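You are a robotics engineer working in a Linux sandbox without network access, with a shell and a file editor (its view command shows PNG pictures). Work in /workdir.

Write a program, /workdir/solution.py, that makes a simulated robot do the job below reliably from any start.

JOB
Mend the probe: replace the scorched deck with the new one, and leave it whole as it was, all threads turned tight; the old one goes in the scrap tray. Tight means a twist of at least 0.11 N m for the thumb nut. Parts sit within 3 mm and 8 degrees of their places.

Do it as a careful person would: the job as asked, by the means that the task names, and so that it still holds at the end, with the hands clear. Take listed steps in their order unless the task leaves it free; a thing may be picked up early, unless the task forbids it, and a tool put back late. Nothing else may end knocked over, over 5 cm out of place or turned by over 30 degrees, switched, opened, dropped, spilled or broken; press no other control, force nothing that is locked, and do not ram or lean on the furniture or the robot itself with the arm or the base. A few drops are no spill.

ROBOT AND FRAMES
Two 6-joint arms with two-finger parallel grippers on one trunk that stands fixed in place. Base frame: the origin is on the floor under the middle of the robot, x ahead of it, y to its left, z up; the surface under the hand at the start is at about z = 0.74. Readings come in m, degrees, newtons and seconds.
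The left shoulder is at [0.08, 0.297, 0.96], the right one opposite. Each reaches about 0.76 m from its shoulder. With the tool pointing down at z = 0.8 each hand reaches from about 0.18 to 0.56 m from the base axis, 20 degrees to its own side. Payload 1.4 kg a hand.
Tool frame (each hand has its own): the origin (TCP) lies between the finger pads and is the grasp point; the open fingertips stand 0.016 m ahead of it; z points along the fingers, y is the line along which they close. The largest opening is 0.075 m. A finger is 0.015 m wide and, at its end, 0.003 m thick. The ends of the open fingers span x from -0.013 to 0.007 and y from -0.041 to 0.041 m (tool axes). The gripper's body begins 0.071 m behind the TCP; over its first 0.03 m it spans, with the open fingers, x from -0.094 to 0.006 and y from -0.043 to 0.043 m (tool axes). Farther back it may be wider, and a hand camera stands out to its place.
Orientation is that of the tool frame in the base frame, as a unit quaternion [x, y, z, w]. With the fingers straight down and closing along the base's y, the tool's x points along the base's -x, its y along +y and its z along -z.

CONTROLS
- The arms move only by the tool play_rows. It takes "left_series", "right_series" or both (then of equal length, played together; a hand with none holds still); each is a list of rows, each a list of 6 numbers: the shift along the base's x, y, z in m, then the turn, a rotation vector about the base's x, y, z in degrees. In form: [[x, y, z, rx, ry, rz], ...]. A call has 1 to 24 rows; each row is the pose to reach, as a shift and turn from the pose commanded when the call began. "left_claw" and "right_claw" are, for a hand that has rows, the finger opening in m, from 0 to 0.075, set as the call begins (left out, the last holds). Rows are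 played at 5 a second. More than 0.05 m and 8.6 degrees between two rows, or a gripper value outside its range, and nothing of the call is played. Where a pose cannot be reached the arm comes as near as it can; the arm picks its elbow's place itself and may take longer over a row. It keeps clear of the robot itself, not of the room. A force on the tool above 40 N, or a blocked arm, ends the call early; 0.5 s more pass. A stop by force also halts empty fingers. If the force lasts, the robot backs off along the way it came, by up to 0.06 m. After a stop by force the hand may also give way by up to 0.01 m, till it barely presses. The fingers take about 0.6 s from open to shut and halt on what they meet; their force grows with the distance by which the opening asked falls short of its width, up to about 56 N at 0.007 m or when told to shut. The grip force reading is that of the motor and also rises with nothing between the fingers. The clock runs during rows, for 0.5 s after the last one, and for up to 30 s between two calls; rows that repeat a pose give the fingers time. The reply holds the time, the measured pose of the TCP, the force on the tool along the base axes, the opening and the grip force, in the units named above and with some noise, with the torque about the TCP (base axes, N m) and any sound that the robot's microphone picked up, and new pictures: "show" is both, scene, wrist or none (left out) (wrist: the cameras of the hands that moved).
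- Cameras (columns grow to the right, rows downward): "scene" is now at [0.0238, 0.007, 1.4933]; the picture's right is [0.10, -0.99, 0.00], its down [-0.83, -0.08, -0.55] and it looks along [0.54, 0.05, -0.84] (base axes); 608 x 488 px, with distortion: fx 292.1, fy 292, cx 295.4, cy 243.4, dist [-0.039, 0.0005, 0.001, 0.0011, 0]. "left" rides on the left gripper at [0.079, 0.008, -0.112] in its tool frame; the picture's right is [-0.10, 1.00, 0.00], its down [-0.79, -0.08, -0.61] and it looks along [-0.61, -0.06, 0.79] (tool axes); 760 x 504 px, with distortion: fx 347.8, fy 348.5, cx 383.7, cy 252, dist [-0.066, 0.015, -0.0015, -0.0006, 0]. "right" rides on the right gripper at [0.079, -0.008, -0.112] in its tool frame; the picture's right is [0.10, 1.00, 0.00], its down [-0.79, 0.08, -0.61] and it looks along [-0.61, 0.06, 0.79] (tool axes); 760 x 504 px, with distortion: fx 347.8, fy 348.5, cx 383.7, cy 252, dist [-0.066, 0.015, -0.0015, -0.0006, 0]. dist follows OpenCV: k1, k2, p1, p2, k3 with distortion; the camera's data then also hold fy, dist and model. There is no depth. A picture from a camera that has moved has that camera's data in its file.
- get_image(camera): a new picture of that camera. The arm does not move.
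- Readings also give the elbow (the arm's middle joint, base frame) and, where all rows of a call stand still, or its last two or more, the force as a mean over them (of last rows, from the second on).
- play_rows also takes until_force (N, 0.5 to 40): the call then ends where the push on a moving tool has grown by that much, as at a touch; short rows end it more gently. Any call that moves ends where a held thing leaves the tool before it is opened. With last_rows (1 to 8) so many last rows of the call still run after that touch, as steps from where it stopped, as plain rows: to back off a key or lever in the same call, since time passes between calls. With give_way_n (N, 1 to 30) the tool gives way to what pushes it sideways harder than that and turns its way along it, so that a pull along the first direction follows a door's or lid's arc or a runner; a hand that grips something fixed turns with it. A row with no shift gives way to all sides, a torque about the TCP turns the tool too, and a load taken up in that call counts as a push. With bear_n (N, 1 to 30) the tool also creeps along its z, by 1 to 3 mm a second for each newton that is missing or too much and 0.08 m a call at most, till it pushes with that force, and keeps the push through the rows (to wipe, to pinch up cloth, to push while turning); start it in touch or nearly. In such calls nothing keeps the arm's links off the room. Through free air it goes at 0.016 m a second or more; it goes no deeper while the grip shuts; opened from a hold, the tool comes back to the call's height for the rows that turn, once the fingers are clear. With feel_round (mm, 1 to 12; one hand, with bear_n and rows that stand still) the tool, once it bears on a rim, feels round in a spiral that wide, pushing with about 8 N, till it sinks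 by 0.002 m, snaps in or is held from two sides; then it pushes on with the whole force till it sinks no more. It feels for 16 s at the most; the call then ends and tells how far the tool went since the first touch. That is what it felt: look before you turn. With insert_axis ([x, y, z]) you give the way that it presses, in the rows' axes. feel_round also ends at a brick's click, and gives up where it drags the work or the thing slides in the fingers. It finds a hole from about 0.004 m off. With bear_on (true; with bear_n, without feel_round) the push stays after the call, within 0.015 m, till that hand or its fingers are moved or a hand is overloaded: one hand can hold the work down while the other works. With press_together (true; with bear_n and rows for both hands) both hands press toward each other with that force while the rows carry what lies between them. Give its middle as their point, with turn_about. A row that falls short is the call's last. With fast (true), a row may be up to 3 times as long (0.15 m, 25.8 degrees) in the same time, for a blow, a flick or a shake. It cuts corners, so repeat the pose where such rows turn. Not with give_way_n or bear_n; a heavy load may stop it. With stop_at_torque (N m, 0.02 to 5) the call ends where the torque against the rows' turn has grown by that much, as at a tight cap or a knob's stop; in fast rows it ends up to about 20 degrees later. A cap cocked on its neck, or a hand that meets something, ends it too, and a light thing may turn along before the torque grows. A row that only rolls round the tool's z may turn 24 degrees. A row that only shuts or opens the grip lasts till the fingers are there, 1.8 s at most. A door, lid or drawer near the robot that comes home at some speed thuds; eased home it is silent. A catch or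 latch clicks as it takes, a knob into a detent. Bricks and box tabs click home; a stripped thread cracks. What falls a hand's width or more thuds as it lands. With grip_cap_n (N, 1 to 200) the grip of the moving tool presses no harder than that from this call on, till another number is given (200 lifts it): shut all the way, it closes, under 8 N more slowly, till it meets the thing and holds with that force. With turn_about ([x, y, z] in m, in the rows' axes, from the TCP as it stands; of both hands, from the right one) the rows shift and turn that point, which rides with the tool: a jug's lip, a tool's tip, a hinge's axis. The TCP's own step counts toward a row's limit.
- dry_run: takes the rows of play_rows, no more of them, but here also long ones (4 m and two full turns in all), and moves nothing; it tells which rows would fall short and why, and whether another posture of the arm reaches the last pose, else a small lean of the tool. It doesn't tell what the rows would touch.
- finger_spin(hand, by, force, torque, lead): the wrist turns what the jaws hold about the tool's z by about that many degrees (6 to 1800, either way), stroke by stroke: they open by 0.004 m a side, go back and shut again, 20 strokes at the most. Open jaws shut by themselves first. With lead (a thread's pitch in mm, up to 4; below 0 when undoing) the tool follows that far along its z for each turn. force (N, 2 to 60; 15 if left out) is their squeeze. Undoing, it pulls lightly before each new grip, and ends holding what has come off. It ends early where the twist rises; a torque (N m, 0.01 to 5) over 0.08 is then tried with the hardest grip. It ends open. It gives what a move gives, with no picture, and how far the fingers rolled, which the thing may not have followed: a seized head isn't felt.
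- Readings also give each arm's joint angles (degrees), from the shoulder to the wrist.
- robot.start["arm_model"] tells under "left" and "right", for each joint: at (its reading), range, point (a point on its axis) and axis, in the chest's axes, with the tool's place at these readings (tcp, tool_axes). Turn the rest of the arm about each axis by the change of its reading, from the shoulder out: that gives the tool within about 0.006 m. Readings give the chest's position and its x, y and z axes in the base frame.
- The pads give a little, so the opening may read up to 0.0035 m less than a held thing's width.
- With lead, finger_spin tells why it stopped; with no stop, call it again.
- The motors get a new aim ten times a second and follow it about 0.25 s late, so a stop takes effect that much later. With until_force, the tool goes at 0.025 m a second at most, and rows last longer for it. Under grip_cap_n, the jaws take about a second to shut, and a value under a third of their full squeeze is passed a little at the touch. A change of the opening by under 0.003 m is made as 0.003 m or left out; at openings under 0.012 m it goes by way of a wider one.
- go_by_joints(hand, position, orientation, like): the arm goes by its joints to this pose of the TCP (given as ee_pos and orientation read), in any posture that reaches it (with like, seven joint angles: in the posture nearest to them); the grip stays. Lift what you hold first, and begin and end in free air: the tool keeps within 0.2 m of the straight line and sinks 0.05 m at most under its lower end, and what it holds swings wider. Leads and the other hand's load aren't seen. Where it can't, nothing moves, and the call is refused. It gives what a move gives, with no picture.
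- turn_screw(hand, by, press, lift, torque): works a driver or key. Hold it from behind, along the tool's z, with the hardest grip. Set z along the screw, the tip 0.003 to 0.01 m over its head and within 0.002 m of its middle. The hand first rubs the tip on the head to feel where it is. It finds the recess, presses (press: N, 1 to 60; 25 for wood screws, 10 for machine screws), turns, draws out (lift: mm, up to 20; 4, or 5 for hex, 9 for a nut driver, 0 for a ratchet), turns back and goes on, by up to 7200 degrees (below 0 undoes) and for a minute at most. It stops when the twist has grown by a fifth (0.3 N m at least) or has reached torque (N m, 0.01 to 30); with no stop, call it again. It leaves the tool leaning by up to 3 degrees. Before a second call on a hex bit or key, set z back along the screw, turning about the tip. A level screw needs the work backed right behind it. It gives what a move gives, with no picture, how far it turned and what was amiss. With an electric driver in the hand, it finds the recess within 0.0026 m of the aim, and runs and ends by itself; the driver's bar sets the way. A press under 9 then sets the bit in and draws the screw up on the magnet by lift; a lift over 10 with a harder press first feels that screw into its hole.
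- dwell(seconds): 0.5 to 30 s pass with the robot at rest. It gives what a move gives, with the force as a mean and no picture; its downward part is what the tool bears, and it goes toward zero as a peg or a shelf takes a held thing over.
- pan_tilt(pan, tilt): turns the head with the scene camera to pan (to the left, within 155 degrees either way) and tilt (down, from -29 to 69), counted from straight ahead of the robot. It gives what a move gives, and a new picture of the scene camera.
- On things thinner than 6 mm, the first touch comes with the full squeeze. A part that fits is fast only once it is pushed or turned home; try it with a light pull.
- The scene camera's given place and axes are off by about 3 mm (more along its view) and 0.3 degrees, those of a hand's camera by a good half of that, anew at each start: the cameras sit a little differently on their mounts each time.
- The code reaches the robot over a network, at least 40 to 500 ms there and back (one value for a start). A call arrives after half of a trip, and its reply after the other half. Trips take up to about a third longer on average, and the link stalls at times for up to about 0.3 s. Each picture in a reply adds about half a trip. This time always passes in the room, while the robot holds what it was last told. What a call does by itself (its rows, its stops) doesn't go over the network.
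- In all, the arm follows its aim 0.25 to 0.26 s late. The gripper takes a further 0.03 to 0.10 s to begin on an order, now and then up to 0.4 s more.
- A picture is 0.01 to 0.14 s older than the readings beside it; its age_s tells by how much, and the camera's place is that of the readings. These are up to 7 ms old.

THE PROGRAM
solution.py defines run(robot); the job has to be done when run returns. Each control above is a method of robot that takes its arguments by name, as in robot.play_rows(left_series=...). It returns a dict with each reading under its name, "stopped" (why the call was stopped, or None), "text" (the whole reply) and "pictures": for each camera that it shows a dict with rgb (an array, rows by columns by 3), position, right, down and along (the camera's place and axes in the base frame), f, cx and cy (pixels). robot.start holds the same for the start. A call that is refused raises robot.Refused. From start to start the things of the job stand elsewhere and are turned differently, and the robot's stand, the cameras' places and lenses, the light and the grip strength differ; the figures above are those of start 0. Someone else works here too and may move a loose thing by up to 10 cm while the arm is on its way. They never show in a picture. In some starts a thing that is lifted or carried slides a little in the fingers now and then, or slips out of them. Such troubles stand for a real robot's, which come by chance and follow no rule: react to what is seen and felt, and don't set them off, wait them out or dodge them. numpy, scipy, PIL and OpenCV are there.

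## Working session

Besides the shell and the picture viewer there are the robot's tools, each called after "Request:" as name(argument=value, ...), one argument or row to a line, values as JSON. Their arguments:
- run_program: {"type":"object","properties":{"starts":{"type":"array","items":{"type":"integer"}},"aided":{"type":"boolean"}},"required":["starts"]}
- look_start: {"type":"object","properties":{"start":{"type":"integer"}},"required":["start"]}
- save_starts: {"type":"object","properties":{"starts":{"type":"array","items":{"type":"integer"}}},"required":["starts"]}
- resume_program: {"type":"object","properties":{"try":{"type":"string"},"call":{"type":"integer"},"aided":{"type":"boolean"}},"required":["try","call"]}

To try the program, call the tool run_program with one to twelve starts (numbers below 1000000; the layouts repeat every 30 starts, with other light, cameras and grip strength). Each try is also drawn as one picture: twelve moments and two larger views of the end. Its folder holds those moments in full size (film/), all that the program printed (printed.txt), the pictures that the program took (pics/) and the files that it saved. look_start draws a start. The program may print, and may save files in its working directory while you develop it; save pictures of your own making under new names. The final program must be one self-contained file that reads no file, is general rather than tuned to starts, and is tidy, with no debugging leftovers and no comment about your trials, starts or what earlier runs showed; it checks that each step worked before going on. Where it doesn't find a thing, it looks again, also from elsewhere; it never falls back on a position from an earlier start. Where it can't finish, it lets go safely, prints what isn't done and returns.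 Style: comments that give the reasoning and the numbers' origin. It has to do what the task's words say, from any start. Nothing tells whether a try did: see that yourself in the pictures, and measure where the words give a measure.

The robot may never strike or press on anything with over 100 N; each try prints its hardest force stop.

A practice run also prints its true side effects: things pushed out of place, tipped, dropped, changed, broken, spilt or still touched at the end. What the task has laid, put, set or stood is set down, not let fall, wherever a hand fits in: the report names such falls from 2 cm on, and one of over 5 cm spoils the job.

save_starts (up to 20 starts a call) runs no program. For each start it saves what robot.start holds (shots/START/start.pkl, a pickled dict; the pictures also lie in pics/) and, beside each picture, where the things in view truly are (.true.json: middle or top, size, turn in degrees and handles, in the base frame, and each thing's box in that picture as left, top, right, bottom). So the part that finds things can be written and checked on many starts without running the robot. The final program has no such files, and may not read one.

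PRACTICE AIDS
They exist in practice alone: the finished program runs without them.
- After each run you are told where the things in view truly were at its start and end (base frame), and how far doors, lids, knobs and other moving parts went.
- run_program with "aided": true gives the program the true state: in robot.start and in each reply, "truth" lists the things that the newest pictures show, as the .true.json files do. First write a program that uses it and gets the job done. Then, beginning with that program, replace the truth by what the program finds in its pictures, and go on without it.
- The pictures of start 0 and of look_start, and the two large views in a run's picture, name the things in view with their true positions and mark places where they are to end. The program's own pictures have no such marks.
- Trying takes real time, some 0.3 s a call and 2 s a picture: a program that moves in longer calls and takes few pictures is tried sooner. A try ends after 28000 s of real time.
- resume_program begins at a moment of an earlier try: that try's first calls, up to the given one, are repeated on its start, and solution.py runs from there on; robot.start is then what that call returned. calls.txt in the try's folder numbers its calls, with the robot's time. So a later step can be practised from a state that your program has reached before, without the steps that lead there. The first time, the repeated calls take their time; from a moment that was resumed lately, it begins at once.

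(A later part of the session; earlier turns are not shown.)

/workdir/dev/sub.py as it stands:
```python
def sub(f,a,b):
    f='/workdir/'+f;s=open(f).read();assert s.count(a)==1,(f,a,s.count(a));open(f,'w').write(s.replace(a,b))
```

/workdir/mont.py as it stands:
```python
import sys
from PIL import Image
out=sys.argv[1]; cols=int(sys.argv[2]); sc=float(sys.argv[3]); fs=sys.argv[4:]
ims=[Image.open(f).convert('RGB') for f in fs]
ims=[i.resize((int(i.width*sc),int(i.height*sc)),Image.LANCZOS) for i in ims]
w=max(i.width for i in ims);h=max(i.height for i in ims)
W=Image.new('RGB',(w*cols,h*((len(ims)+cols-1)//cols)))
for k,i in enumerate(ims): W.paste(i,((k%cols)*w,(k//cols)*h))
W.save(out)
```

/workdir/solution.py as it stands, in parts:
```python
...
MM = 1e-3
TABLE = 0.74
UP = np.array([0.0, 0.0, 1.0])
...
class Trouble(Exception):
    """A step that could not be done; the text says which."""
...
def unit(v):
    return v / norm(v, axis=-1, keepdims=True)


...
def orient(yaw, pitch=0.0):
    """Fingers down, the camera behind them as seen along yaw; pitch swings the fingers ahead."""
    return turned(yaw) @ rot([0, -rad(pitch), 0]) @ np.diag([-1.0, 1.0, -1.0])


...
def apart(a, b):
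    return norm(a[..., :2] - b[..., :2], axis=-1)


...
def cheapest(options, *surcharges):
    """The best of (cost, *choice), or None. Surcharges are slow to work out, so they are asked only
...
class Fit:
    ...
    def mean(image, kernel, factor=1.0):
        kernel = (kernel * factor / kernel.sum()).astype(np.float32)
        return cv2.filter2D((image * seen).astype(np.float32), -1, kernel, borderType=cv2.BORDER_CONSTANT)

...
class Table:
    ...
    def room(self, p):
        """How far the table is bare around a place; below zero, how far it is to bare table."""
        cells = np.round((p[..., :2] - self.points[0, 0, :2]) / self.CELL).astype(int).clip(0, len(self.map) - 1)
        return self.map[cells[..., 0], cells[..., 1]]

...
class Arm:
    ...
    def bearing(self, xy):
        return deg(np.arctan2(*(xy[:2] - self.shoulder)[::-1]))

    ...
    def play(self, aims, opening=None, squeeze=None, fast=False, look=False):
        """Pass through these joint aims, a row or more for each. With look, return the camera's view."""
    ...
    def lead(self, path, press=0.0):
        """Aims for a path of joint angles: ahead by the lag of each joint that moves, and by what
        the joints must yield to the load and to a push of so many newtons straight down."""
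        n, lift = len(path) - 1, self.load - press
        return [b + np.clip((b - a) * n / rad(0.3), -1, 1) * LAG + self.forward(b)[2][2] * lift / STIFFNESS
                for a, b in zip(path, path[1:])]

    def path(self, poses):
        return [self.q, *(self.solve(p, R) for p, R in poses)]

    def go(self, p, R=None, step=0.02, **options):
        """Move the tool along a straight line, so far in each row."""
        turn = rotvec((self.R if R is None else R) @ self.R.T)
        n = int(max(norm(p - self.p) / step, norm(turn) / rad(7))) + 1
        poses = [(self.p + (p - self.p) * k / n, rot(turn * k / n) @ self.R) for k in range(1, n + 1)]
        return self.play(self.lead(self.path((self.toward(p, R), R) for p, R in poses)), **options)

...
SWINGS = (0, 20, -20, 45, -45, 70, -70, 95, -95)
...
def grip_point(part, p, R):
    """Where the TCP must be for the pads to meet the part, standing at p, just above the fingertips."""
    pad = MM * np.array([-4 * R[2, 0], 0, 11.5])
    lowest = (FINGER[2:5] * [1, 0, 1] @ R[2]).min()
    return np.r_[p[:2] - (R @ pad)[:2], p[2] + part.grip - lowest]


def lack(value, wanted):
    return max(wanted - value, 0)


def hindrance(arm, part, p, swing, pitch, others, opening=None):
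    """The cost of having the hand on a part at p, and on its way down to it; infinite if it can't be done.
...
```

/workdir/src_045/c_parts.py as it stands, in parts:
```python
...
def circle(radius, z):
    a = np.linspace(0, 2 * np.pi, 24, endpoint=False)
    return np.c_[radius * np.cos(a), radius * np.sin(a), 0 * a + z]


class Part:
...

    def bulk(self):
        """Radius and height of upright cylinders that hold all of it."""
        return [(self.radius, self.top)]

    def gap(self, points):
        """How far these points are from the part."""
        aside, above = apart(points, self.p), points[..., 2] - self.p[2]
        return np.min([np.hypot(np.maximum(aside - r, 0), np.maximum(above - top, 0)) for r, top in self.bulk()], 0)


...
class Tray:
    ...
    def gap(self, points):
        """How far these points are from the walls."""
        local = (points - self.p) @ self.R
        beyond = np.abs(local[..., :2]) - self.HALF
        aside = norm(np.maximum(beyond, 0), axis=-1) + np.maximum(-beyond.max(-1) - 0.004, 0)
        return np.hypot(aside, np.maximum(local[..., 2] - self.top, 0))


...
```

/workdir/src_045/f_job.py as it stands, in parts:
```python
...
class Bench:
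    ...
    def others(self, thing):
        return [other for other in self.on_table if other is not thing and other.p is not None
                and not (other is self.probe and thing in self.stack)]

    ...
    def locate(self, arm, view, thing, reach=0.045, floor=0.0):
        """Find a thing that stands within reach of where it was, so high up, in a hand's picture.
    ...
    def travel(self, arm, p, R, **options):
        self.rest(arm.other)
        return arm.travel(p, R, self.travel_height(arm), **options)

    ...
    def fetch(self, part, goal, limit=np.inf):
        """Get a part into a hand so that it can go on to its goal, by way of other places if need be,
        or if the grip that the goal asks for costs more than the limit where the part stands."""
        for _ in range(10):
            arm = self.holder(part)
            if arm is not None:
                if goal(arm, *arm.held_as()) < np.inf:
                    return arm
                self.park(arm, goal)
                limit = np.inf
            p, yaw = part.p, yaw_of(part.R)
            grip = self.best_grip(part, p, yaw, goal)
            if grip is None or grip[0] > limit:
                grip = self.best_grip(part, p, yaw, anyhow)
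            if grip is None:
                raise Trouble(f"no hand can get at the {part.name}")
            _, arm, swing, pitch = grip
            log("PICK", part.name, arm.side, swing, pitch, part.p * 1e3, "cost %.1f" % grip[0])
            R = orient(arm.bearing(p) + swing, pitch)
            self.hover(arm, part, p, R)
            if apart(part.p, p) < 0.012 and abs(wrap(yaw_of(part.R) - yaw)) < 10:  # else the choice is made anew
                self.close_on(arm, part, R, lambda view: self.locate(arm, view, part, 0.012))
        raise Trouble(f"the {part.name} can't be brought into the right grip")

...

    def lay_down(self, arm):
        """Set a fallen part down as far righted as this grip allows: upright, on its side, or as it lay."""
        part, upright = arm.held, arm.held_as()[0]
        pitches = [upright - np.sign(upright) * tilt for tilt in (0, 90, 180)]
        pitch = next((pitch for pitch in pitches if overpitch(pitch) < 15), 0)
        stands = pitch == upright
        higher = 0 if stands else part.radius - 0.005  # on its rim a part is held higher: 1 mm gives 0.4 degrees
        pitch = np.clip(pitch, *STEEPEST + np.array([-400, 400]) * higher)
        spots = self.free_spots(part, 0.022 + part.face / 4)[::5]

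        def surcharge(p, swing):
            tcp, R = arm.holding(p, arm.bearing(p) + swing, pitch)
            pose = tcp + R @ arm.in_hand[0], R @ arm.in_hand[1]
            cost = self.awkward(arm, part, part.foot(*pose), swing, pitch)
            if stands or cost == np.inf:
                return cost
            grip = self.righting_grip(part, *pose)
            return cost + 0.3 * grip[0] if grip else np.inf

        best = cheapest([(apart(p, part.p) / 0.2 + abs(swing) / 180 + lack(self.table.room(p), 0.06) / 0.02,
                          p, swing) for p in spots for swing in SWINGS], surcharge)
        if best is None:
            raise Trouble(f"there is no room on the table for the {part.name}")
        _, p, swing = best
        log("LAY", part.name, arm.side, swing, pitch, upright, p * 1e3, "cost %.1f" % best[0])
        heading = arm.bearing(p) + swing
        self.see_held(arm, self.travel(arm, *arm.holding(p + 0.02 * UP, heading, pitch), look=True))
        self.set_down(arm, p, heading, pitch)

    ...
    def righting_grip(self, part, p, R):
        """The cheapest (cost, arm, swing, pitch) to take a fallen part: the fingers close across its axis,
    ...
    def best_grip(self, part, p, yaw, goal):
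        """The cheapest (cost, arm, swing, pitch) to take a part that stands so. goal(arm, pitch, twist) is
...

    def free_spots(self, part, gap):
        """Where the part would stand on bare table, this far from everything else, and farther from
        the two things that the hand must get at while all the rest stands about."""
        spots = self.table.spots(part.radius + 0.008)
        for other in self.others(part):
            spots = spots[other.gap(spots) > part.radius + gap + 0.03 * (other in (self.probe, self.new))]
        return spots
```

Request:
run_program(
  starts=[2040,2041,2042,2043,2044,2045,2046,2047,2048,2049],
)

```text
start 2040: the program ran to its end; ended at 925 s after 437 calls; force stops 0; side effects: none; picture: runs/045_start2040/film.png
truly, at the start (base frame, m): probe base middle [0.528, 0.15, 0.802], turned -118.0 degrees; new deck middle [0.526, -0.16, 0.749], turned 144.0 degrees; camera deck middle [0.528, 0.15, 0.797], turned -118.0 degrees; compass deck middle [0.528, 0.15, 0.815], turned -118.0 degrees; radio deck middle [0.528, 0.15, 0.833], turned -118.0 degrees; probe shell middle [0.528, 0.15, 0.806], turned -118.0 degrees; probe lid middle [0.528, 0.15, 0.847], turned -118.0 degrees; thumb nut middle [0.528, 0.15, 0.859], turned -118.0 degrees; scorched deck middle [0.528, 0.15, 0.779], turned -118.0 degrees; scrap tray top [0.446, 0.022, 0.744], turned 11.0 degrees; scrap tray middle [0.446, 0.022, 0.752], turned 11.0 degrees; main spar middle [0.64, 0.397, 0.759], turned 0.0 degrees; rear spar middle [0.64, 0.433, 0.758], turned 0.0 degrees; servo rib middle [0.568, 0.494, 0.761], turned -90.0 degrees; spar rest middle [0.64, 0.415, 0.747], turned 0.0 degrees
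truly, at the end (base frame, m): probe base middle [0.534, 0.156, 0.802], turned -118.0 degrees; new deck middle [0.534, 0.156, 0.779], turned -118.0 degrees; camera deck middle [0.534, 0.156, 0.797], turned -117.0 degrees; compass deck middle [0.534, 0.156, 0.815], turned -118.0 degrees; radio deck middle [0.533, 0.156, 0.833], turned -118.0 degrees; probe shell middle [0.533, 0.156, 0.806], turned -118.0 degrees; probe lid middle [0.534, 0.156, 0.847], turned -119.0 degrees; thumb nut middle [0.534, 0.156, 0.859], turned 78.0 degrees; scorched deck middle [0.443, 0.039, 0.753], turned -177.0 degrees; scrap tray top [0.446, 0.022, 0.744], turned 11.0 degrees; servo rib middle [0.568, 0.494, 0.761], turned -90.0 degrees; wing rib middle [0.567, 0.547, 0.76], turned -90.0 degrees; wing rib middle [0.571, 0.584, 0.762], turned -90.0 degrees; wing rib middle [0.563, 0.621, 0.759], turned -90.0 degrees; rib holder middle [0.572, 0.555, 0.748], turned -90.0 degrees; rear spar middle [0.64, 0.433, 0.758], turned 0.0 degrees
The nut has taken a twist of 0.20 N m.
Done: the new deck is in, the nut is tight and the scorched deck is in the tray.

start 2041: the program ran to its end; ended at 288 s after 126 calls; force stops 0; side effects: none; picture: runs/045_start2041/film.png
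truly, at the start (base frame, m): probe base middle [0.52, 0.193, 0.802], turned -100.0 degrees; new deck middle [0.492, 0.113, 0.749], turned 103.0 degrees; camera deck middle [0.52, 0.193, 0.797], turned -100.0 degrees; compass deck middle [0.52, 0.193, 0.815], turned -100.0 degrees; radio deck middle [0.52, 0.193, 0.833], turned -100.0 degrees; probe shell middle [0.52, 0.193, 0.806], turned -100.0 degrees; probe lid middle [0.52, 0.193, 0.847], turned -100.0 degrees; thumb nut middle [0.52, 0.193, 0.859], turned -100.0 degrees; scorched deck middle [0.52, 0.193, 0.779], turned -100.0 degrees; scrap tray top [0.55, -0.04, 0.744], turned -90.0 degrees; main spar middle [0.54, 0.447, 0.759], turned 0.0 degrees; rear spar middle [0.54, 0.483, 0.758], turned 0.0 degrees; servo rib middle [0.468, 0.544, 0.761], turned -90.0 degrees; spar rest middle [0.54, 0.465, 0.747], turned 0.0 degrees; wing rib middle [0.467, 0.597, 0.76], turned -90.0 degrees; scrap tray middle [0.55, -0.04, 0.752], turned -90.0 degrees
truly, at the end (base frame, m): probe base middle [0.316, 0.217, 0.802], turned -97.0 degrees; new deck middle [0.32, 0.102, 0.749], turned 90.0 degrees; camera deck middle [0.315, 0.217, 0.797], turned -97.0 degrees; compass deck middle [0.315, 0.217, 0.815], turned -97.0 degrees; radio deck middle [0.316, 0.217, 0.833], turned -97.0 degrees; probe shell middle [0.312, 0.156, 0.769], turned -88.0 degrees; probe lid middle [0.331, 0.364, 0.745], turned -68.0 degrees; thumb nut middle [0.287, 0.319, 0.747], turned 61.0 degrees; scorched deck middle [0.315, 0.218, 0.779], turned -97.0 degrees; scrap tray top [0.55, -0.04, 0.744], turned -90.0 degrees; servo rib middle [0.468, 0.544, 0.761], turned -90.0 degrees; wing rib middle [0.467, 0.597, 0.76], turned -90.0 degrees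; wing rib middle [0.472, 0.634, 0.762], turned -90.0 degrees; rear spar middle [0.54, 0.483, 0.758], turned 0.0 degrees; rib holder middle [0.472, 0.605, 0.748], turned -90.0 degrees; main spar middle [0.54, 0.447, 0.759], turned 0.0 degrees
Trouble: the left arm was stopped: stopped in row 12 (left hand): the held thing left the tool; the commanded pose is now the measured one
Trouble: the shell has fallen over and can't be stood up
Trouble: the shell has fallen over and can't be stood up
Trouble: the shell has fallen over and can't be stood up
Trouble: the shell has fallen over and can't be stood up
Trouble: the shell has fallen over and can't be stood up
Not done: could not take off the shell (the shell has fallen over and can't be stood up), nor what comes after it.

start 2042: the program ran to its end; ended at 832 s after 448 calls; force stops 0; side effects: none; picture: runs/045_start2042/film.png
truly, at the start (base frame, m): probe base middle [0.448, 0.146, 0.802], turned -61.0 degrees; new deck middle [0.73, 0.268, 0.749], turned -3.0 degrees; camera deck middle [0.448, 0.146, 0.797], turned -61.0 degrees; compass deck middle [0.448, 0.146, 0.815], turned -61.0 degrees; radio deck middle [0.448, 0.146, 0.833], turned -61.0 degrees; probe shell middle [0.448, 0.146, 0.806], turned -61.0 degrees; probe lid middle [0.448, 0.146, 0.847], turned -61.0 degrees; thumb nut middle [0.448, 0.146, 0.859], turned -61.0 degrees; scorched deck middle [0.448, 0.146, 0.779], turned -61.0 degrees; scrap tray top [0.697, 0.062, 0.744], turned 48.0 degrees
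truly, at the end (base frame, m): probe base middle [0.45, 0.145, 0.802], turned -63.0 degrees; new deck middle [0.45, 0.145, 0.779], turned -63.0 degrees; camera deck middle [0.451, 0.146, 0.797], turned -63.0 degrees; compass deck middle [0.45, 0.145, 0.815], turned -63.0 degrees; radio deck middle [0.45, 0.145, 0.833], turned -62.0 degrees; probe shell middle [0.45, 0.145, 0.806], turned -58.0 degrees; probe lid middle [0.45, 0.145, 0.847], turned -61.0 degrees; thumb nut middle [0.45, 0.145, 0.859], turned 149.0 degrees; scorched deck middle [0.688, 0.061, 0.753], turned -84.0 degrees; scrap tray top [0.697, 0.062, 0.744], turned 48.0 degrees
Trouble: the left arm was stopped: stopped in row 13 (left hand): the held thing left the tool; the commanded pose is now the measured one
The nut has taken a twist of 0.22 N m.
Done: the new deck is in, the nut is tight and the scorched deck is in the tray.

start 2043: the program ran to its end; ended at 941 s after 431 calls; force stops 0; side effects: none; picture: runs/045_start2043/film.png
truly, at the start (base frame, m): probe base middle [0.484, 0.186, 0.802], turned -134.0 degrees; new deck middle [0.36, -0.079, 0.749], turned 55.0 degrees; camera deck middle [0.484, 0.186, 0.797], turned -134.0 degrees; compass deck middle [0.484, 0.186, 0.815], turned -134.0 degrees; radio deck middle [0.484, 0.186, 0.833], turned -134.0 degrees; probe shell middle [0.484, 0.186, 0.806], turned -134.0 degrees; probe lid middle [0.484, 0.186, 0.847], turned -134.0 degrees; thumb nut middle [0.484, 0.186, 0.859], turned -134.0 degrees; scorched deck middle [0.484, 0.186, 0.779], turned -134.0 degrees; scrap tray top [0.55, -0.09, 0.744], turned -90.0 degrees; scrap tray middle [0.55, -0.09, 0.752], turned -90.0 degrees; main spar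 middle [0.54, 0.397, 0.759], turned 0.0 degrees; rear spar middle [0.54, 0.433, 0.758], turned 0.0 degrees; servo rib middle [0.468, 0.494, 0.761], turned -90.0 degrees; spar rest middle [0.54, 0.415, 0.747], turned 0.0 degrees; wing rib middle [0.467, 0.547, 0.76], turned -90.0 degrees
truly, at the end (base frame, m): probe base middle [0.485, 0.181, 0.802], turned -135.0 degrees; new deck middle [0.485, 0.181, 0.779], turned -136.0 degrees; camera deck middle [0.485, 0.181, 0.797], turned -135.0 degrees; compass deck middle [0.485, 0.182, 0.815], turned -135.0 degrees; radio deck middle [0.485, 0.182, 0.833], turned -136.0 degrees; probe shell middle [0.485, 0.181, 0.806], turned -135.0 degrees; probe lid middle [0.485, 0.182, 0.847], turned -136.0 degrees; thumb nut middle [0.485, 0.181, 0.859], turned -144.0 degrees; scorched deck middle [0.547, -0.094, 0.753], turned 153.0 degrees; scrap tray top [0.552, -0.094, 0.744], turned -90.0 degrees; servo rib middle [0.468, 0.494, 0.761], turned -90.0 degrees; wing rib middle [0.467, 0.547, 0.76], turned -90.0 degrees; wing rib middle [0.471, 0.584, 0.762], turned -90.0 degrees; rib holder middle [0.472, 0.555, 0.748], turned -90.0 degrees; wing rib middle [0.463, 0.621, 0.759], turned -90.0 degrees; rear spar middle [0.54, 0.433, 0.758], turned 0.0 degrees
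Trouble: the left arm was stopped: stopped in row 4 (left hand): the held thing left the tool; the commanded pose is now the measured one
The nut has taken a twist of 0.22 N m.
Done: the new deck is in, the nut is tight and the scorched deck is in the tray.

start 2044: the program ran to its end; ended at 812 s after 449 calls; force stops 0; side effects: none; picture: runs/045_start2044/film.png
truly, at the start (base frame, m): probe base middle [0.494, 0.091, 0.802], turned -41.0 degrees; new deck middle [0.502, 0.2, 0.749], turned -144.0 degrees; camera deck middle [0.494, 0.091, 0.797], turned -41.0 degrees; compass deck middle [0.494, 0.091, 0.815], turned -41.0 degrees; radio deck middle [0.494, 0.091, 0.833], turned -41.0 degrees; probe shell middle [0.494, 0.091, 0.806], turned -41.0 degrees; probe lid middle [0.494, 0.091, 0.847], turned -41.0 degrees; thumb nut middle [0.494, 0.091, 0.859], turned -41.0 degrees; scorched deck middle [0.494, 0.091, 0.779], turned -41.0 degrees; scrap tray top [0.46, -0.069, 0.744], turned -82.0 degrees; scrap tray middle [0.46, -0.069, 0.752], turned -82.0 degrees; main spar middle [0.64, 0.397, 0.759], turned 0.0 degrees; rear spar middle [0.64, 0.433, 0.758], turned 0.0 degrees; servo rib middle [0.568, 0.494, 0.761], turned -90.0 degrees; spar rest middle [0.64, 0.415, 0.747], turned 0.0 degrees
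truly, at the end (base frame, m): probe base middle [0.502, 0.092, 0.802], turned -36.0 degrees; new deck middle [0.501, 0.092, 0.779], turned -37.0 degrees; camera deck middle [0.502, 0.091, 0.797], turned -36.0 degrees; compass deck middle [0.502, 0.091, 0.815], turned -37.0 degrees; radio deck middle [0.502, 0.091, 0.833], turned -36.0 degrees; probe shell middle [0.501, 0.091, 0.806], turned -37.0 degrees; probe lid middle [0.502, 0.091, 0.847], turned -36.0 degrees; thumb nut middle [0.502, 0.092, 0.859], turned 159.0 degrees; scorched deck middle [0.444, -0.068, 0.753], turned -105.0 degrees; scrap tray top [0.459, -0.066, 0.744], turned -82.0 degrees; servo rib middle [0.568, 0.494, 0.761], turned -90.0 degrees; wing rib middle [0.567, 0.547, 0.76], turned -90.0 degrees; wing rib middle [0.572, 0.584, 0.762], turned -90.0 degrees; wing rib middle [0.564, 0.621, 0.759], turned -90.0 degrees; rib holder middle [0.572, 0.555, 0.748], turned -90.0 degrees; rear spar middle [0.64, 0.433, 0.758], turned 0.0 degrees
The nut has taken a twist of 0.20 N m.
Done: the new deck is in, the nut is tight and the scorched deck is in the tray.

start 2045: the program ran to its end; ended at 826 s after 457 calls; force stops 0; side effects: none; picture: runs/045_start2045/film.png
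truly, at the start (base frame, m): probe base middle [0.532, 0.266, 0.802], turned -140.0 degrees; new deck middle [0.679, 0.249, 0.749], turned -4.0 degrees; camera deck middle [0.532, 0.266, 0.797], turned -140.0 degrees; compass deck middle [0.532, 0.266, 0.815], turned -140.0 degrees; radio deck middle [0.532, 0.266, 0.833], turned -140.0 degrees; probe shell middle [0.532, 0.266, 0.806], turned -140.0 degrees; probe lid middle [0.532, 0.266, 0.847], turned -140.0 degrees; thumb nut middle [0.532, 0.266, 0.859], turned -140.0 degrees; scorched deck middle [0.532, 0.266, 0.779], turned -140.0 degrees; scrap tray top [0.7, 0.06, 0.744], turned -90.0 degrees
truly, at the end (base frame, m): probe base middle [0.531, 0.268, 0.802], turned -138.0 degrees; new deck middle [0.531, 0.269, 0.779], turned -139.0 degrees; camera deck middle [0.531, 0.269, 0.797], turned -139.0 degrees; compass deck middle [0.531, 0.269, 0.815], turned -137.0 degrees; radio deck middle [0.531, 0.268, 0.833], turned -139.0 degrees; probe shell middle [0.531, 0.269, 0.806], turned -138.0 degrees; probe lid middle [0.532, 0.268, 0.847], turned -139.0 degrees; thumb nut middle [0.531, 0.268, 0.859], turned -164.0 degrees; scorched deck middle [0.689, 0.069, 0.753], turned -143.0 degrees; scrap tray top [0.7, 0.06, 0.744], turned -90.0 degrees
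The nut has taken a twist of 0.21 N m.
Done: the new deck is in, the nut is tight and the scorched deck is in the tray.

start 2046: the program ran to its end; ended at 787 s after 424 calls; force stops 0; side effects: none; picture: runs/045_start2046/film.png
truly, at the start (base frame, m): probe base middle [0.56, 0.239, 0.802], turned -124.0 degrees; new deck middle [0.502, 0.102, 0.749], turned 161.0 degrees; camera deck middle [0.56, 0.239, 0.797], turned -124.0 degrees; compass deck middle [0.56, 0.239, 0.815], turned -124.0 degrees; radio deck middle [0.56, 0.239, 0.833], turned -124.0 degrees; probe shell middle [0.56, 0.239, 0.806], turned -124.0 degrees; probe lid middle [0.56, 0.239, 0.847], turned -124.0 degrees; thumb nut middle [0.56, 0.239, 0.859], turned -124.0 degrees; scorched deck middle [0.56, 0.239, 0.779], turned -124.0 degrees; scrap tray top [0.467, -0.021, 0.744], turned -148.0 degrees; scrap tray middle [0.467, -0.021, 0.752], turned -148.0 degrees; main spar middle [0.59, 0.447, 0.759], turned 0.0 degrees; rear spar middle [0.59, 0.483, 0.758], turned 0.0 degrees; spar rest middle [0.59, 0.465, 0.747], turned 0.0 degrees; servo rib middle [0.518, 0.544, 0.761], turned -90.0 degrees
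truly, at the end (base frame, m): probe base middle [0.563, 0.233, 0.802], turned -121.0 degrees; new deck middle [0.563, 0.233, 0.779], turned -120.0 degrees; camera deck middle [0.563, 0.233, 0.797], turned -120.0 degrees; compass deck middle [0.563, 0.233, 0.815], turned -121.0 degrees; radio deck middle [0.563, 0.233, 0.833], turned -121.0 degrees; probe shell middle [0.564, 0.233, 0.806], turned -121.0 degrees; probe lid middle [0.563, 0.233, 0.847], turned -122.0 degrees; thumb nut middle [0.563, 0.233, 0.859], turned 92.0 degrees; scorched deck middle [0.465, -0.019, 0.753], turned -172.0 degrees; scrap tray top [0.467, -0.021, 0.744], turned -148.0 degrees; servo rib middle [0.518, 0.544, 0.761], turned -90.0 degrees; wing rib middle [0.517, 0.597, 0.76], turned -90.0 degrees; rear spar middle [0.59, 0.483, 0.758], turned 0.0 degrees; wing rib middle [0.522, 0.634, 0.762], turned -90.0 degrees; main spar middle [0.59, 0.447, 0.759], turned 0.0 degrees; rib holder middle [0.522, 0.605, 0.748], turned -90.0 degrees
The nut has taken a twist of 0.19 N m.
Done: the new deck is in, the nut is tight and the scorched deck is in the tray.

start 2047: the program ran to its end; ended at 815 s after 417 calls; force stops 0; side effects: none; picture: runs/045_start2047/film.png
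truly, at the start (base frame, m): probe base middle [0.454, 0.277, 0.802], turned -83.0 degrees; new deck middle [0.361, 0.147, 0.749], turned -118.0 degrees; camera deck middle [0.454, 0.276, 0.797], turned -83.0 degrees; compass deck middle [0.454, 0.276, 0.815], turned -84.0 degrees; radio deck middle [0.454, 0.276, 0.833], turned -84.0 degrees; probe shell middle [0.454, 0.277, 0.806], turned -83.0 degrees; probe lid middle [0.454, 0.277, 0.847], turned -83.0 degrees; thumb nut middle [0.454, 0.277, 0.859], turned -83.0 degrees; scorched deck middle [0.454, 0.277, 0.779], turned -83.0 degrees; scrap tray top [0.55, 0.06, 0.744], turned -90.0 degrees; main spar middle [0.54, 0.547, 0.759], turned 0.0 degrees; scrap tray middle [0.55, 0.06, 0.752], turned -90.0 degrees; rear spar middle [0.54, 0.583, 0.758], turned 0.0 degrees; spar rest middle [0.54, 0.565, 0.747], turned 0.0 degrees; servo rib middle [0.468, 0.644, 0.761], turned -90.0 degrees; wing rib middle [0.467, 0.697, 0.76], turned -90.0 degrees
truly, at the end (base frame, m): probe base middle [0.46, 0.276, 0.802], turned -81.0 degrees; new deck middle [0.46, 0.276, 0.779], turned -81.0 degrees; camera deck middle [0.46, 0.277, 0.797], turned -83.0 degrees; compass deck middle [0.46, 0.277, 0.815], turned -83.0 degrees; radio deck middle [0.46, 0.277, 0.833], turned -82.0 degrees; probe shell middle [0.46, 0.276, 0.806], turned -83.0 degrees; probe lid middle [0.46, 0.277, 0.847], turned -82.0 degrees; thumb nut middle [0.46, 0.276, 0.859], turned 109.0 degrees; scorched deck middle [0.54, 0.063, 0.753], turned -104.0 degrees; scrap tray top [0.55, 0.06, 0.744], turned -90.0 degrees; main spar middle [0.54, 0.547, 0.759], turned 0.0 degrees; servo rib middle [0.468, 0.644, 0.761], turned -90.0 degrees;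 rear spar middle [0.54, 0.583, 0.758], turned 0.0 degrees; wing rib middle [0.467, 0.697, 0.76], turned -90.0 degrees; spar rest middle [0.54, 0.565, 0.747], turned 0.0 degrees; rib holder middle [0.472, 0.705, 0.748], turned -90.0 degrees
The nut has taken a twist of 0.22 N m.
Done: the new deck is in, the nut is tight and the scorched deck is in the tray.

start 2048: the program ran to its end; ended at 792 s after 434 calls; force stops 0; side effects: none; picture: runs/045_start2048/film.png
truly, at the start (base frame, m): probe base middle [0.461, 0.229, 0.802], turned -179.0 degrees; new deck middle [0.301, 0.181, 0.749], turned -120.0 degrees; camera deck middle [0.461, 0.229, 0.797], turned -179.0 degrees; compass deck middle [0.461, 0.229, 0.815], turned -179.0 degrees; radio deck middle [0.461, 0.229, 0.833], turned -179.0 degrees; probe shell middle [0.461, 0.229, 0.806], turned -179.0 degrees; probe lid middle [0.461, 0.229, 0.847], turned -179.0 degrees; thumb nut middle [0.461, 0.229, 0.859], turned -179.0 degrees; scorched deck middle [0.461, 0.229, 0.779], turned -179.0 degrees; scrap tray top [0.585, 0.107, 0.744], turned 88.0 degrees; scrap tray middle [0.585, 0.107, 0.752], turned 88.0 degrees
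truly, at the end (base frame, m): probe base middle [0.462, 0.229, 0.802], turned -180.0 degrees; new deck middle [0.462, 0.229, 0.779], turned -180.0 degrees; camera deck middle [0.462, 0.229, 0.797], turned -179.0 degrees; compass deck middle [0.462, 0.229, 0.815], turned 180.0 degrees; radio deck middle [0.462, 0.229, 0.833], turned 180.0 degrees; probe shell middle [0.463, 0.23, 0.806], turned 179.0 degrees; probe lid middle [0.463, 0.23, 0.847], turned 179.0 degrees; thumb nut middle [0.462, 0.229, 0.859], turned -116.0 degrees; scorched deck middle [0.583, 0.108, 0.753], turned -179.0 degrees; scrap tray top [0.585, 0.107, 0.744], turned 88.0 degrees; servo rib middle [0.518, 0.594, 0.761], turned -90.0 degrees; wing rib middle [0.517, 0.647, 0.76], turned -90.0 degrees; rear spar middle [0.59, 0.533, 0.758], turned 0.0 degrees; main spar middle [0.59, 0.497, 0.759], turned 0.0 degrees; wing rib middle [0.522, 0.684, 0.762], turned -90.0 degrees; rib holder middle [0.522, 0.655, 0.748], turned -90.0 degrees
The nut has taken a twist of 0.20 N m.
Done: the new deck is in, the nut is tight and the scorched deck is in the tray.

start 2049: the program ran to its end; ended at 754 s after 396 calls; force stops 0; side effects: none; picture: runs/045_start2049/film.png
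truly, at the start (base frame, m): probe base middle [0.539, 0.153, 0.802], turned -121.0 degrees; new deck middle [0.567, 0.047, 0.749], turned -49.0 degrees; camera deck middle [0.539, 0.153, 0.797], turned -121.0 degrees; compass deck middle [0.539, 0.153, 0.815], turned -121.0 degrees; radio deck middle [0.539, 0.153, 0.833], turned -121.0 degrees; probe shell middle [0.539, 0.153, 0.806], turned -121.0 degrees; probe lid middle [0.539, 0.153, 0.847], turned -121.0 degrees; thumb nut middle [0.539, 0.153, 0.859], turned -121.0 degrees; scorched deck middle [0.539, 0.153, 0.779], turned -121.0 degrees; scrap tray top [0.566, -0.081, 0.744], turned -176.0 degrees; scrap tray middle [0.566, -0.081, 0.752], turned -176.0 degrees; main spar middle [0.64, 0.397, 0.759], turned 0.0 degrees; rear spar middle [0.64, 0.433, 0.758], turned 0.0 degrees; servo rib middle [0.568, 0.494, 0.761], turned -90.0 degrees; spar rest middle [0.64, 0.415, 0.747], turned 0.0 degrees
truly, at the end (base frame, m): probe base middle [0.537, 0.15, 0.802], turned -122.0 degrees; new deck middle [0.537, 0.151, 0.779], turned -123.0 degrees; camera deck middle [0.537, 0.15, 0.797], turned -120.0 degrees; compass deck middle [0.537, 0.15, 0.815], turned -120.0 degrees; radio deck middle [0.537, 0.15, 0.833], turned -122.0 degrees; probe shell middle [0.537, 0.15, 0.806], turned -120.0 degrees; probe lid middle [0.537, 0.15, 0.847], turned -122.0 degrees; thumb nut middle [0.537, 0.15, 0.859], turned 91.0 degrees; scorched deck middle [0.565, -0.084, 0.753], turned -130.0 degrees; scrap tray top [0.566, -0.081, 0.744], turned -176.0 degrees; servo rib middle [0.568, 0.494, 0.761], turned -90.0 degrees; wing rib middle [0.567, 0.547, 0.76], turned -90.0 degrees; wing rib middle [0.572, 0.584,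 0.762], turned -90.0 degrees; wing rib middle [0.564, 0.621, 0.759], turned -90.0 degrees; rib holder middle [0.572, 0.555, 0.748], turned -90.0 degrees; rear spar middle [0.64, 0.433, 0.758], turned 0.0 degrees
The nut has taken a twist of 0.19 N m.
Done: the new deck is in, the nut is tight and the scorched deck is in the tray.
```

```bash
cd /workdir/runs/045_start2041; grep -n dwell calls.txt | tr '\n' ' '; cd pics; F=$(ls | grep png | tail -6); echo $F; python3 /workdir/mont.py /tmp/m.png 3 0.66 $F
```

```text
115:115 269.1 s dwell 121:121 279.1 s dwell 122:122 280.8 s dwell 123:123 282.4 s dwell 124:124 284.1 s dwell 125:125 285.8 s dwell 139_left.png 140_left.png 141_left.png 142_left.png 144_left.png 151_left.png
```

View /tmp/m.png

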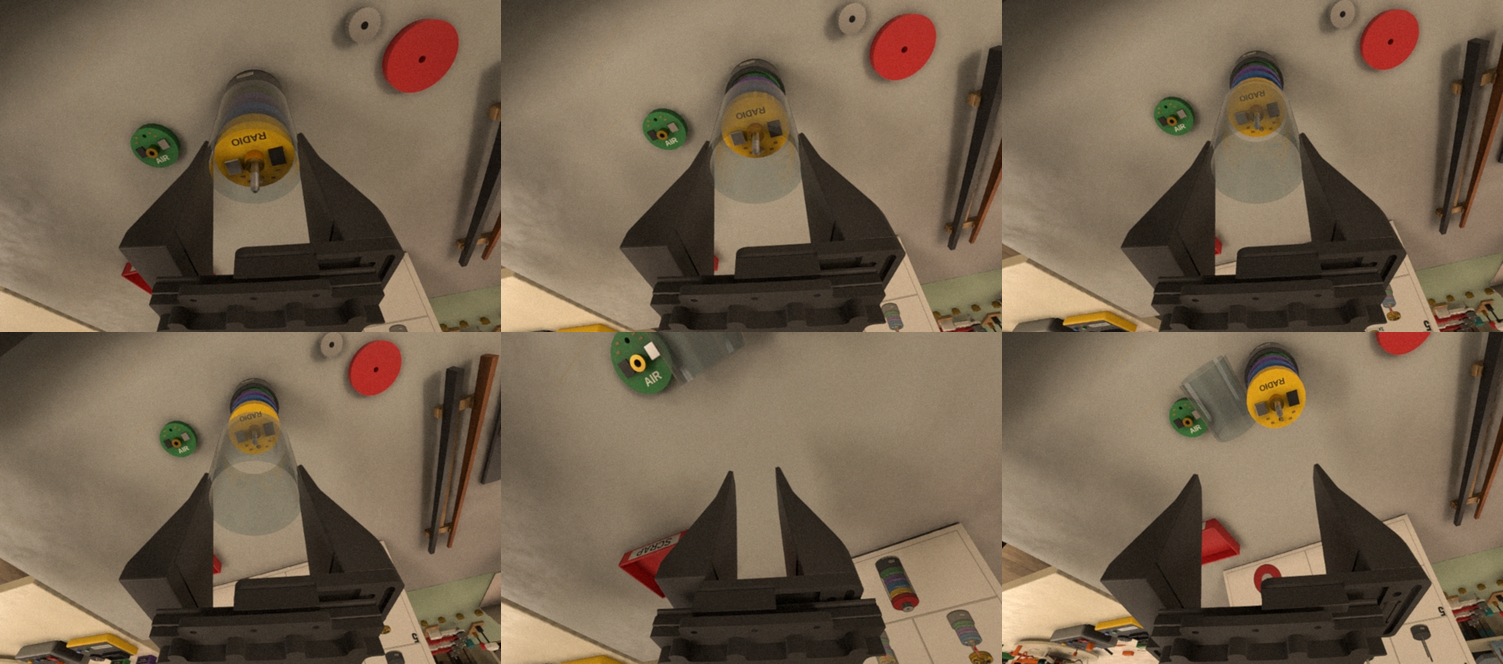

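```bash
cd /workdir && ls dev; PYTHONPATH=dev python3 - <<'E'
from sub import sub
sub('src/f_job.py', """            if grip is None:
                raise Trouble(f"no hand can get at the {part.name}")
            _, arm, swing, pitch = grip
""", """            if grip is None:
                self.drag(part)
                continue
            _, arm, swing, pitch = grip
""")
sub('src/f_job.py', """            if grip is None:
                break
            _, arm, swing, pitch = grip
""", """            if grip is None:
                self.drag(part)
                continue
            _, arm, swing, pitch = grip
""")
sub('src/f_job.py', '''    def lay_down(self, arm):
''', '''    def drag(self, part):
        """Free a part that lies too close to something for any grip: set the shut fingers on it and draw it
        into the open. The fingertips have more hold on it than the table has."""
        best = self.way_out(part) if part is not self.probe else None  # drawn by its top, the probe would topple
        if best is None:
            raise Trouble(f"no hand can get at the {part.name}")
        shift = best[1]
        _, arm, heading, pitch = self.best_touch(part, shift)
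        log("DRAG", part.name, arm.side, heading - arm.bearing(part.p), pitch, part.p * 1e3, shift * 1e3, best[0])
        R, p = orient(heading, pitch), part.crown()
        self.locate(arm, self.travel(arm, grip_point(part, p, R) + 0.04 * UP, R, opening=0.0, look=True), part)
        if apart(part.crown(), p) < 0.008:  # else the choice is made anew
            tcp = grip_point(part, part.crown(), R)
            arm.go(tcp, R, step=0.008)
            arm.play(arm.lead(arm.path((tcp + k * shift, R) for k in np.linspace(0, 1, 14)), press=4))
            log("   dragged", (arm.p - tcp - shift) * 1e3, arm.force)
            part.p, arm.watched = part.p + shift, None
            self.locate(arm, arm.go(arm.p + 0.04 * UP, step=0.008, look=True), part)

    def lay_down(self, arm):
''')
sub('src/f_job.py', '''    def free_spots(self, part, gap):
''', '''    def best_touch(self, part, shift):
        """The cheapest (cost, arm, heading, pitch) to draw a part so far with the shut fingers."""
        way = np.linspace(part.crown(), part.crown() + shift, 4)

        def surcharge(arm, heading, pitch):
            return max(hindrance(arm, part, p, heading - arm.bearing(p), pitch, self.others(part), MM) for p in way)

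        return cheapest([(abs(swing) / 90 + abs(pitch) / 20 + (arm is self.helper), arm, arm.bearing(part.p) + swing,
                          pitch) for arm in self.arms for swing in SWINGS for pitch in (-20, 0, 27, 44)], surcharge)

    def way_out(self, part):
        """The cheapest (cost, shift) that brings a part to where it can be taken, and no closer to anything on
        the way. One that lies on its side goes along its axis, or it would roll from under the fingers."""
        axis = part.R[:, 2]
        spine = part.p + np.outer(np.linspace(0, part.face, 5), axis)
        directions = np.outer([1, -1], unit(axis * [1, 1, 0])) if abs(axis[2]) < 0.5 else circle(1, 0)[::2]

        def to_pass(shift):
            way = np.linspace(spine, spine + shift, 12) * [1, 1, 0] + TABLE * UP
            gaps = [other.gap(way).min(1) for other in self.others(part)]
            return np.inf if any(gap.min() < min(gap[0], part.radius + 0.008) - 0.003 for gap in gaps) else 0

        def to_touch(shift):
            return (self.best_touch(part, shift) or [np.inf])[0]

        def to_take(shift):
            p = part.p + shift
            grip = self.righting_grip(part, p, part.R) if part.fallen else self.best_grip(part, p, 0, anyhow)
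            return grip[0] if grip else np.inf

        return cheapest([(far / 0.05 + lack(self.table.room(spine[2] + far * direction), part.radius) / 0.008,
                          far * direction) for direction in directions for far in (0.03, 0.06, 0.09, 0.12, 0.15)],
                        to_pass, to_take, to_touch)

    def free_spots(self, part, gap):
''')
sub('src/c_parts.py', '''    def bulk(self):
        """Radius and height of upright cylinders that hold all of it."""
''', '''    def crown(self):
        """Where the grip is reckoned from, for the fingertips to rest on the middle of its top."""
        hull = self.hull()
        return np.r_[hull.mean(0)[:2], hull[:, 2].max() - self.grip]

    def bulk(self):
        """Radius and height of upright cylinders that hold all of it."""
''')
E
./dev.sh ", stop=9"; cat solution.py
```

```text
__pycache__
arm.py
arm2.py
bg.pkl
bg.py
cam.py
cl.py
drv.py
dv.py
exp.py
exp2.py
fall.py
fing.py
fit.py
fl.sh
hand.py
kin.py
main.py
main_037.py
mv.py
plan.py
plan_random1.txt
plot.py
rec.py
release.py
release_032.py
release_037.py
release_041.py
release_042.py
release_044.py
release_045.py
s26a.pkl
s26b_0.pkl
s26b_1.pkl
s26b_10.pkl
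s26b_11.pkl
s26b_12.pkl
s26b_13.pkl
s26b_14.pkl
s26b_15.pkl
s26b_16.pkl
s26b_17.pkl
s26b_18.pkl
s26b_19.pkl
s26b_2.pkl
s26b_20.pkl
s26b_21.pkl
s26b_22.pkl
s26b_23.pkl
s26b_24.pkl
s26b_25.pkl
s26b_26.pkl
s26b_27.pkl
s26b_28.pkl
s26b_29.pkl
s26b_3.pkl
s26b_4.pkl
s26b_5.pkl
s26b_6.pkl
s26b_7.pkl
s26b_8.pkl
s26b_9.pkl
s26c.pkl
s26c_cameradeck.pkl
s26c_compassdeck.pkl
s26c_probelid.pkl
s26c_probeshell.pkl
s26c_radiodeck.pkl
s26c_thumbnut.pkl
sh.py
slips.py
sm.py
solution_dev.py
src_old
st_26_air.pkl
st_26_camera.pkl
st_26_compass.pkl
st_26_lid.pkl
st_26_mid.pkl
st_26_near.pkl
st_26_new.pkl
st_26_nut.pkl
st_26_old.pkl
st_26_radio.pkl
st_26_shell.pkl
state.pkl
sub.py
t1.py
t10.py
t11.py
t12.py
t13.py
t14.py
t15.py
t2.py
t20.py
t21.py
t22.py
t23.py
t24.py
t25.py
t26.py
t3.py
t4.py
t5.py
t6.py
t7.py
t8.py
t9.py
import sys; sys.path.insert(0,'/workdir/dev'); import drv
def run(robot): drv.drive(robot, stop=9)
```

Request:
run_program(
  starts=[2041],
  aided=true,
)

```text
start 2041: the program ran to its end; ended at 243 s after 105 calls; force stops 0; side effects: none; picture: runs/046_start2041/film.png
truly, at the start (base frame, m): probe base middle [0.52, 0.193, 0.802], turned -100.0 degrees; new deck middle [0.492, 0.113, 0.749], turned 103.0 degrees; camera deck middle [0.52, 0.193, 0.797], turned -100.0 degrees; compass deck middle [0.52, 0.193, 0.815], turned -100.0 degrees; radio deck middle [0.52, 0.193, 0.833], turned -100.0 degrees; probe shell middle [0.52, 0.193, 0.806], turned -100.0 degrees; probe lid middle [0.52, 0.193, 0.847], turned -100.0 degrees; thumb nut middle [0.52, 0.193, 0.859], turned -100.0 degrees; scorched deck middle [0.52, 0.193, 0.779], turned -100.0 degrees; scrap tray top [0.55, -0.04, 0.744], turned -90.0 degrees; main spar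 middle [0.54, 0.447, 0.759], turned 0.0 degrees; rear spar middle [0.54, 0.483, 0.758], turned 0.0 degrees; servo rib middle [0.468, 0.544, 0.761], turned -90.0 degrees; spar rest middle [0.54, 0.465, 0.747], turned 0.0 degrees; wing rib middle [0.467, 0.597, 0.76], turned -90.0 degrees; scrap tray middle [0.55, -0.04, 0.752], turned -90.0 degrees
truly, at the end (base frame, m): probe base middle [0.346, 0.264, 0.802], turned -98.0 degrees; new deck middle [0.379, 0.161, 0.749], turned 103.0 degrees; camera deck middle [0.346, 0.264, 0.797], turned -98.0 degrees; compass deck middle [0.346, 0.264, 0.815], turned -98.0 degrees; radio deck middle [0.346, 0.264, 0.833], turned -97.0 degrees; probe shell middle [0.455, 0.234, 0.776], turned -104.0 degrees; probe lid middle [0.272, 0.363, 0.745], turned -75.0 degrees; thumb nut middle [0.272, 0.19, 0.747], turned 95.0 degrees; scorched deck middle [0.346, 0.264, 0.779], turned -98.0 degrees; scrap tray top [0.55, -0.04, 0.744], turned -90.0 degrees; main spar middle [0.54, 0.447, 0.759], turned 0.0 degrees; spar rest middle [0.54, 0.465, 0.747], turned 0.0 degrees; rear spar middle [0.54, 0.483, 0.758], turned 0.0 degrees; scrap tray middle [0.55, -0.04, 0.752], turned -90.0 degrees; leaflet middle [0.758, 0.151, 0.873], turned -87.0 degrees; rib holder middle [0.472, 0.605, 0.748], turned -90.0 degrees
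stopped at 9 take off the radio deck
```

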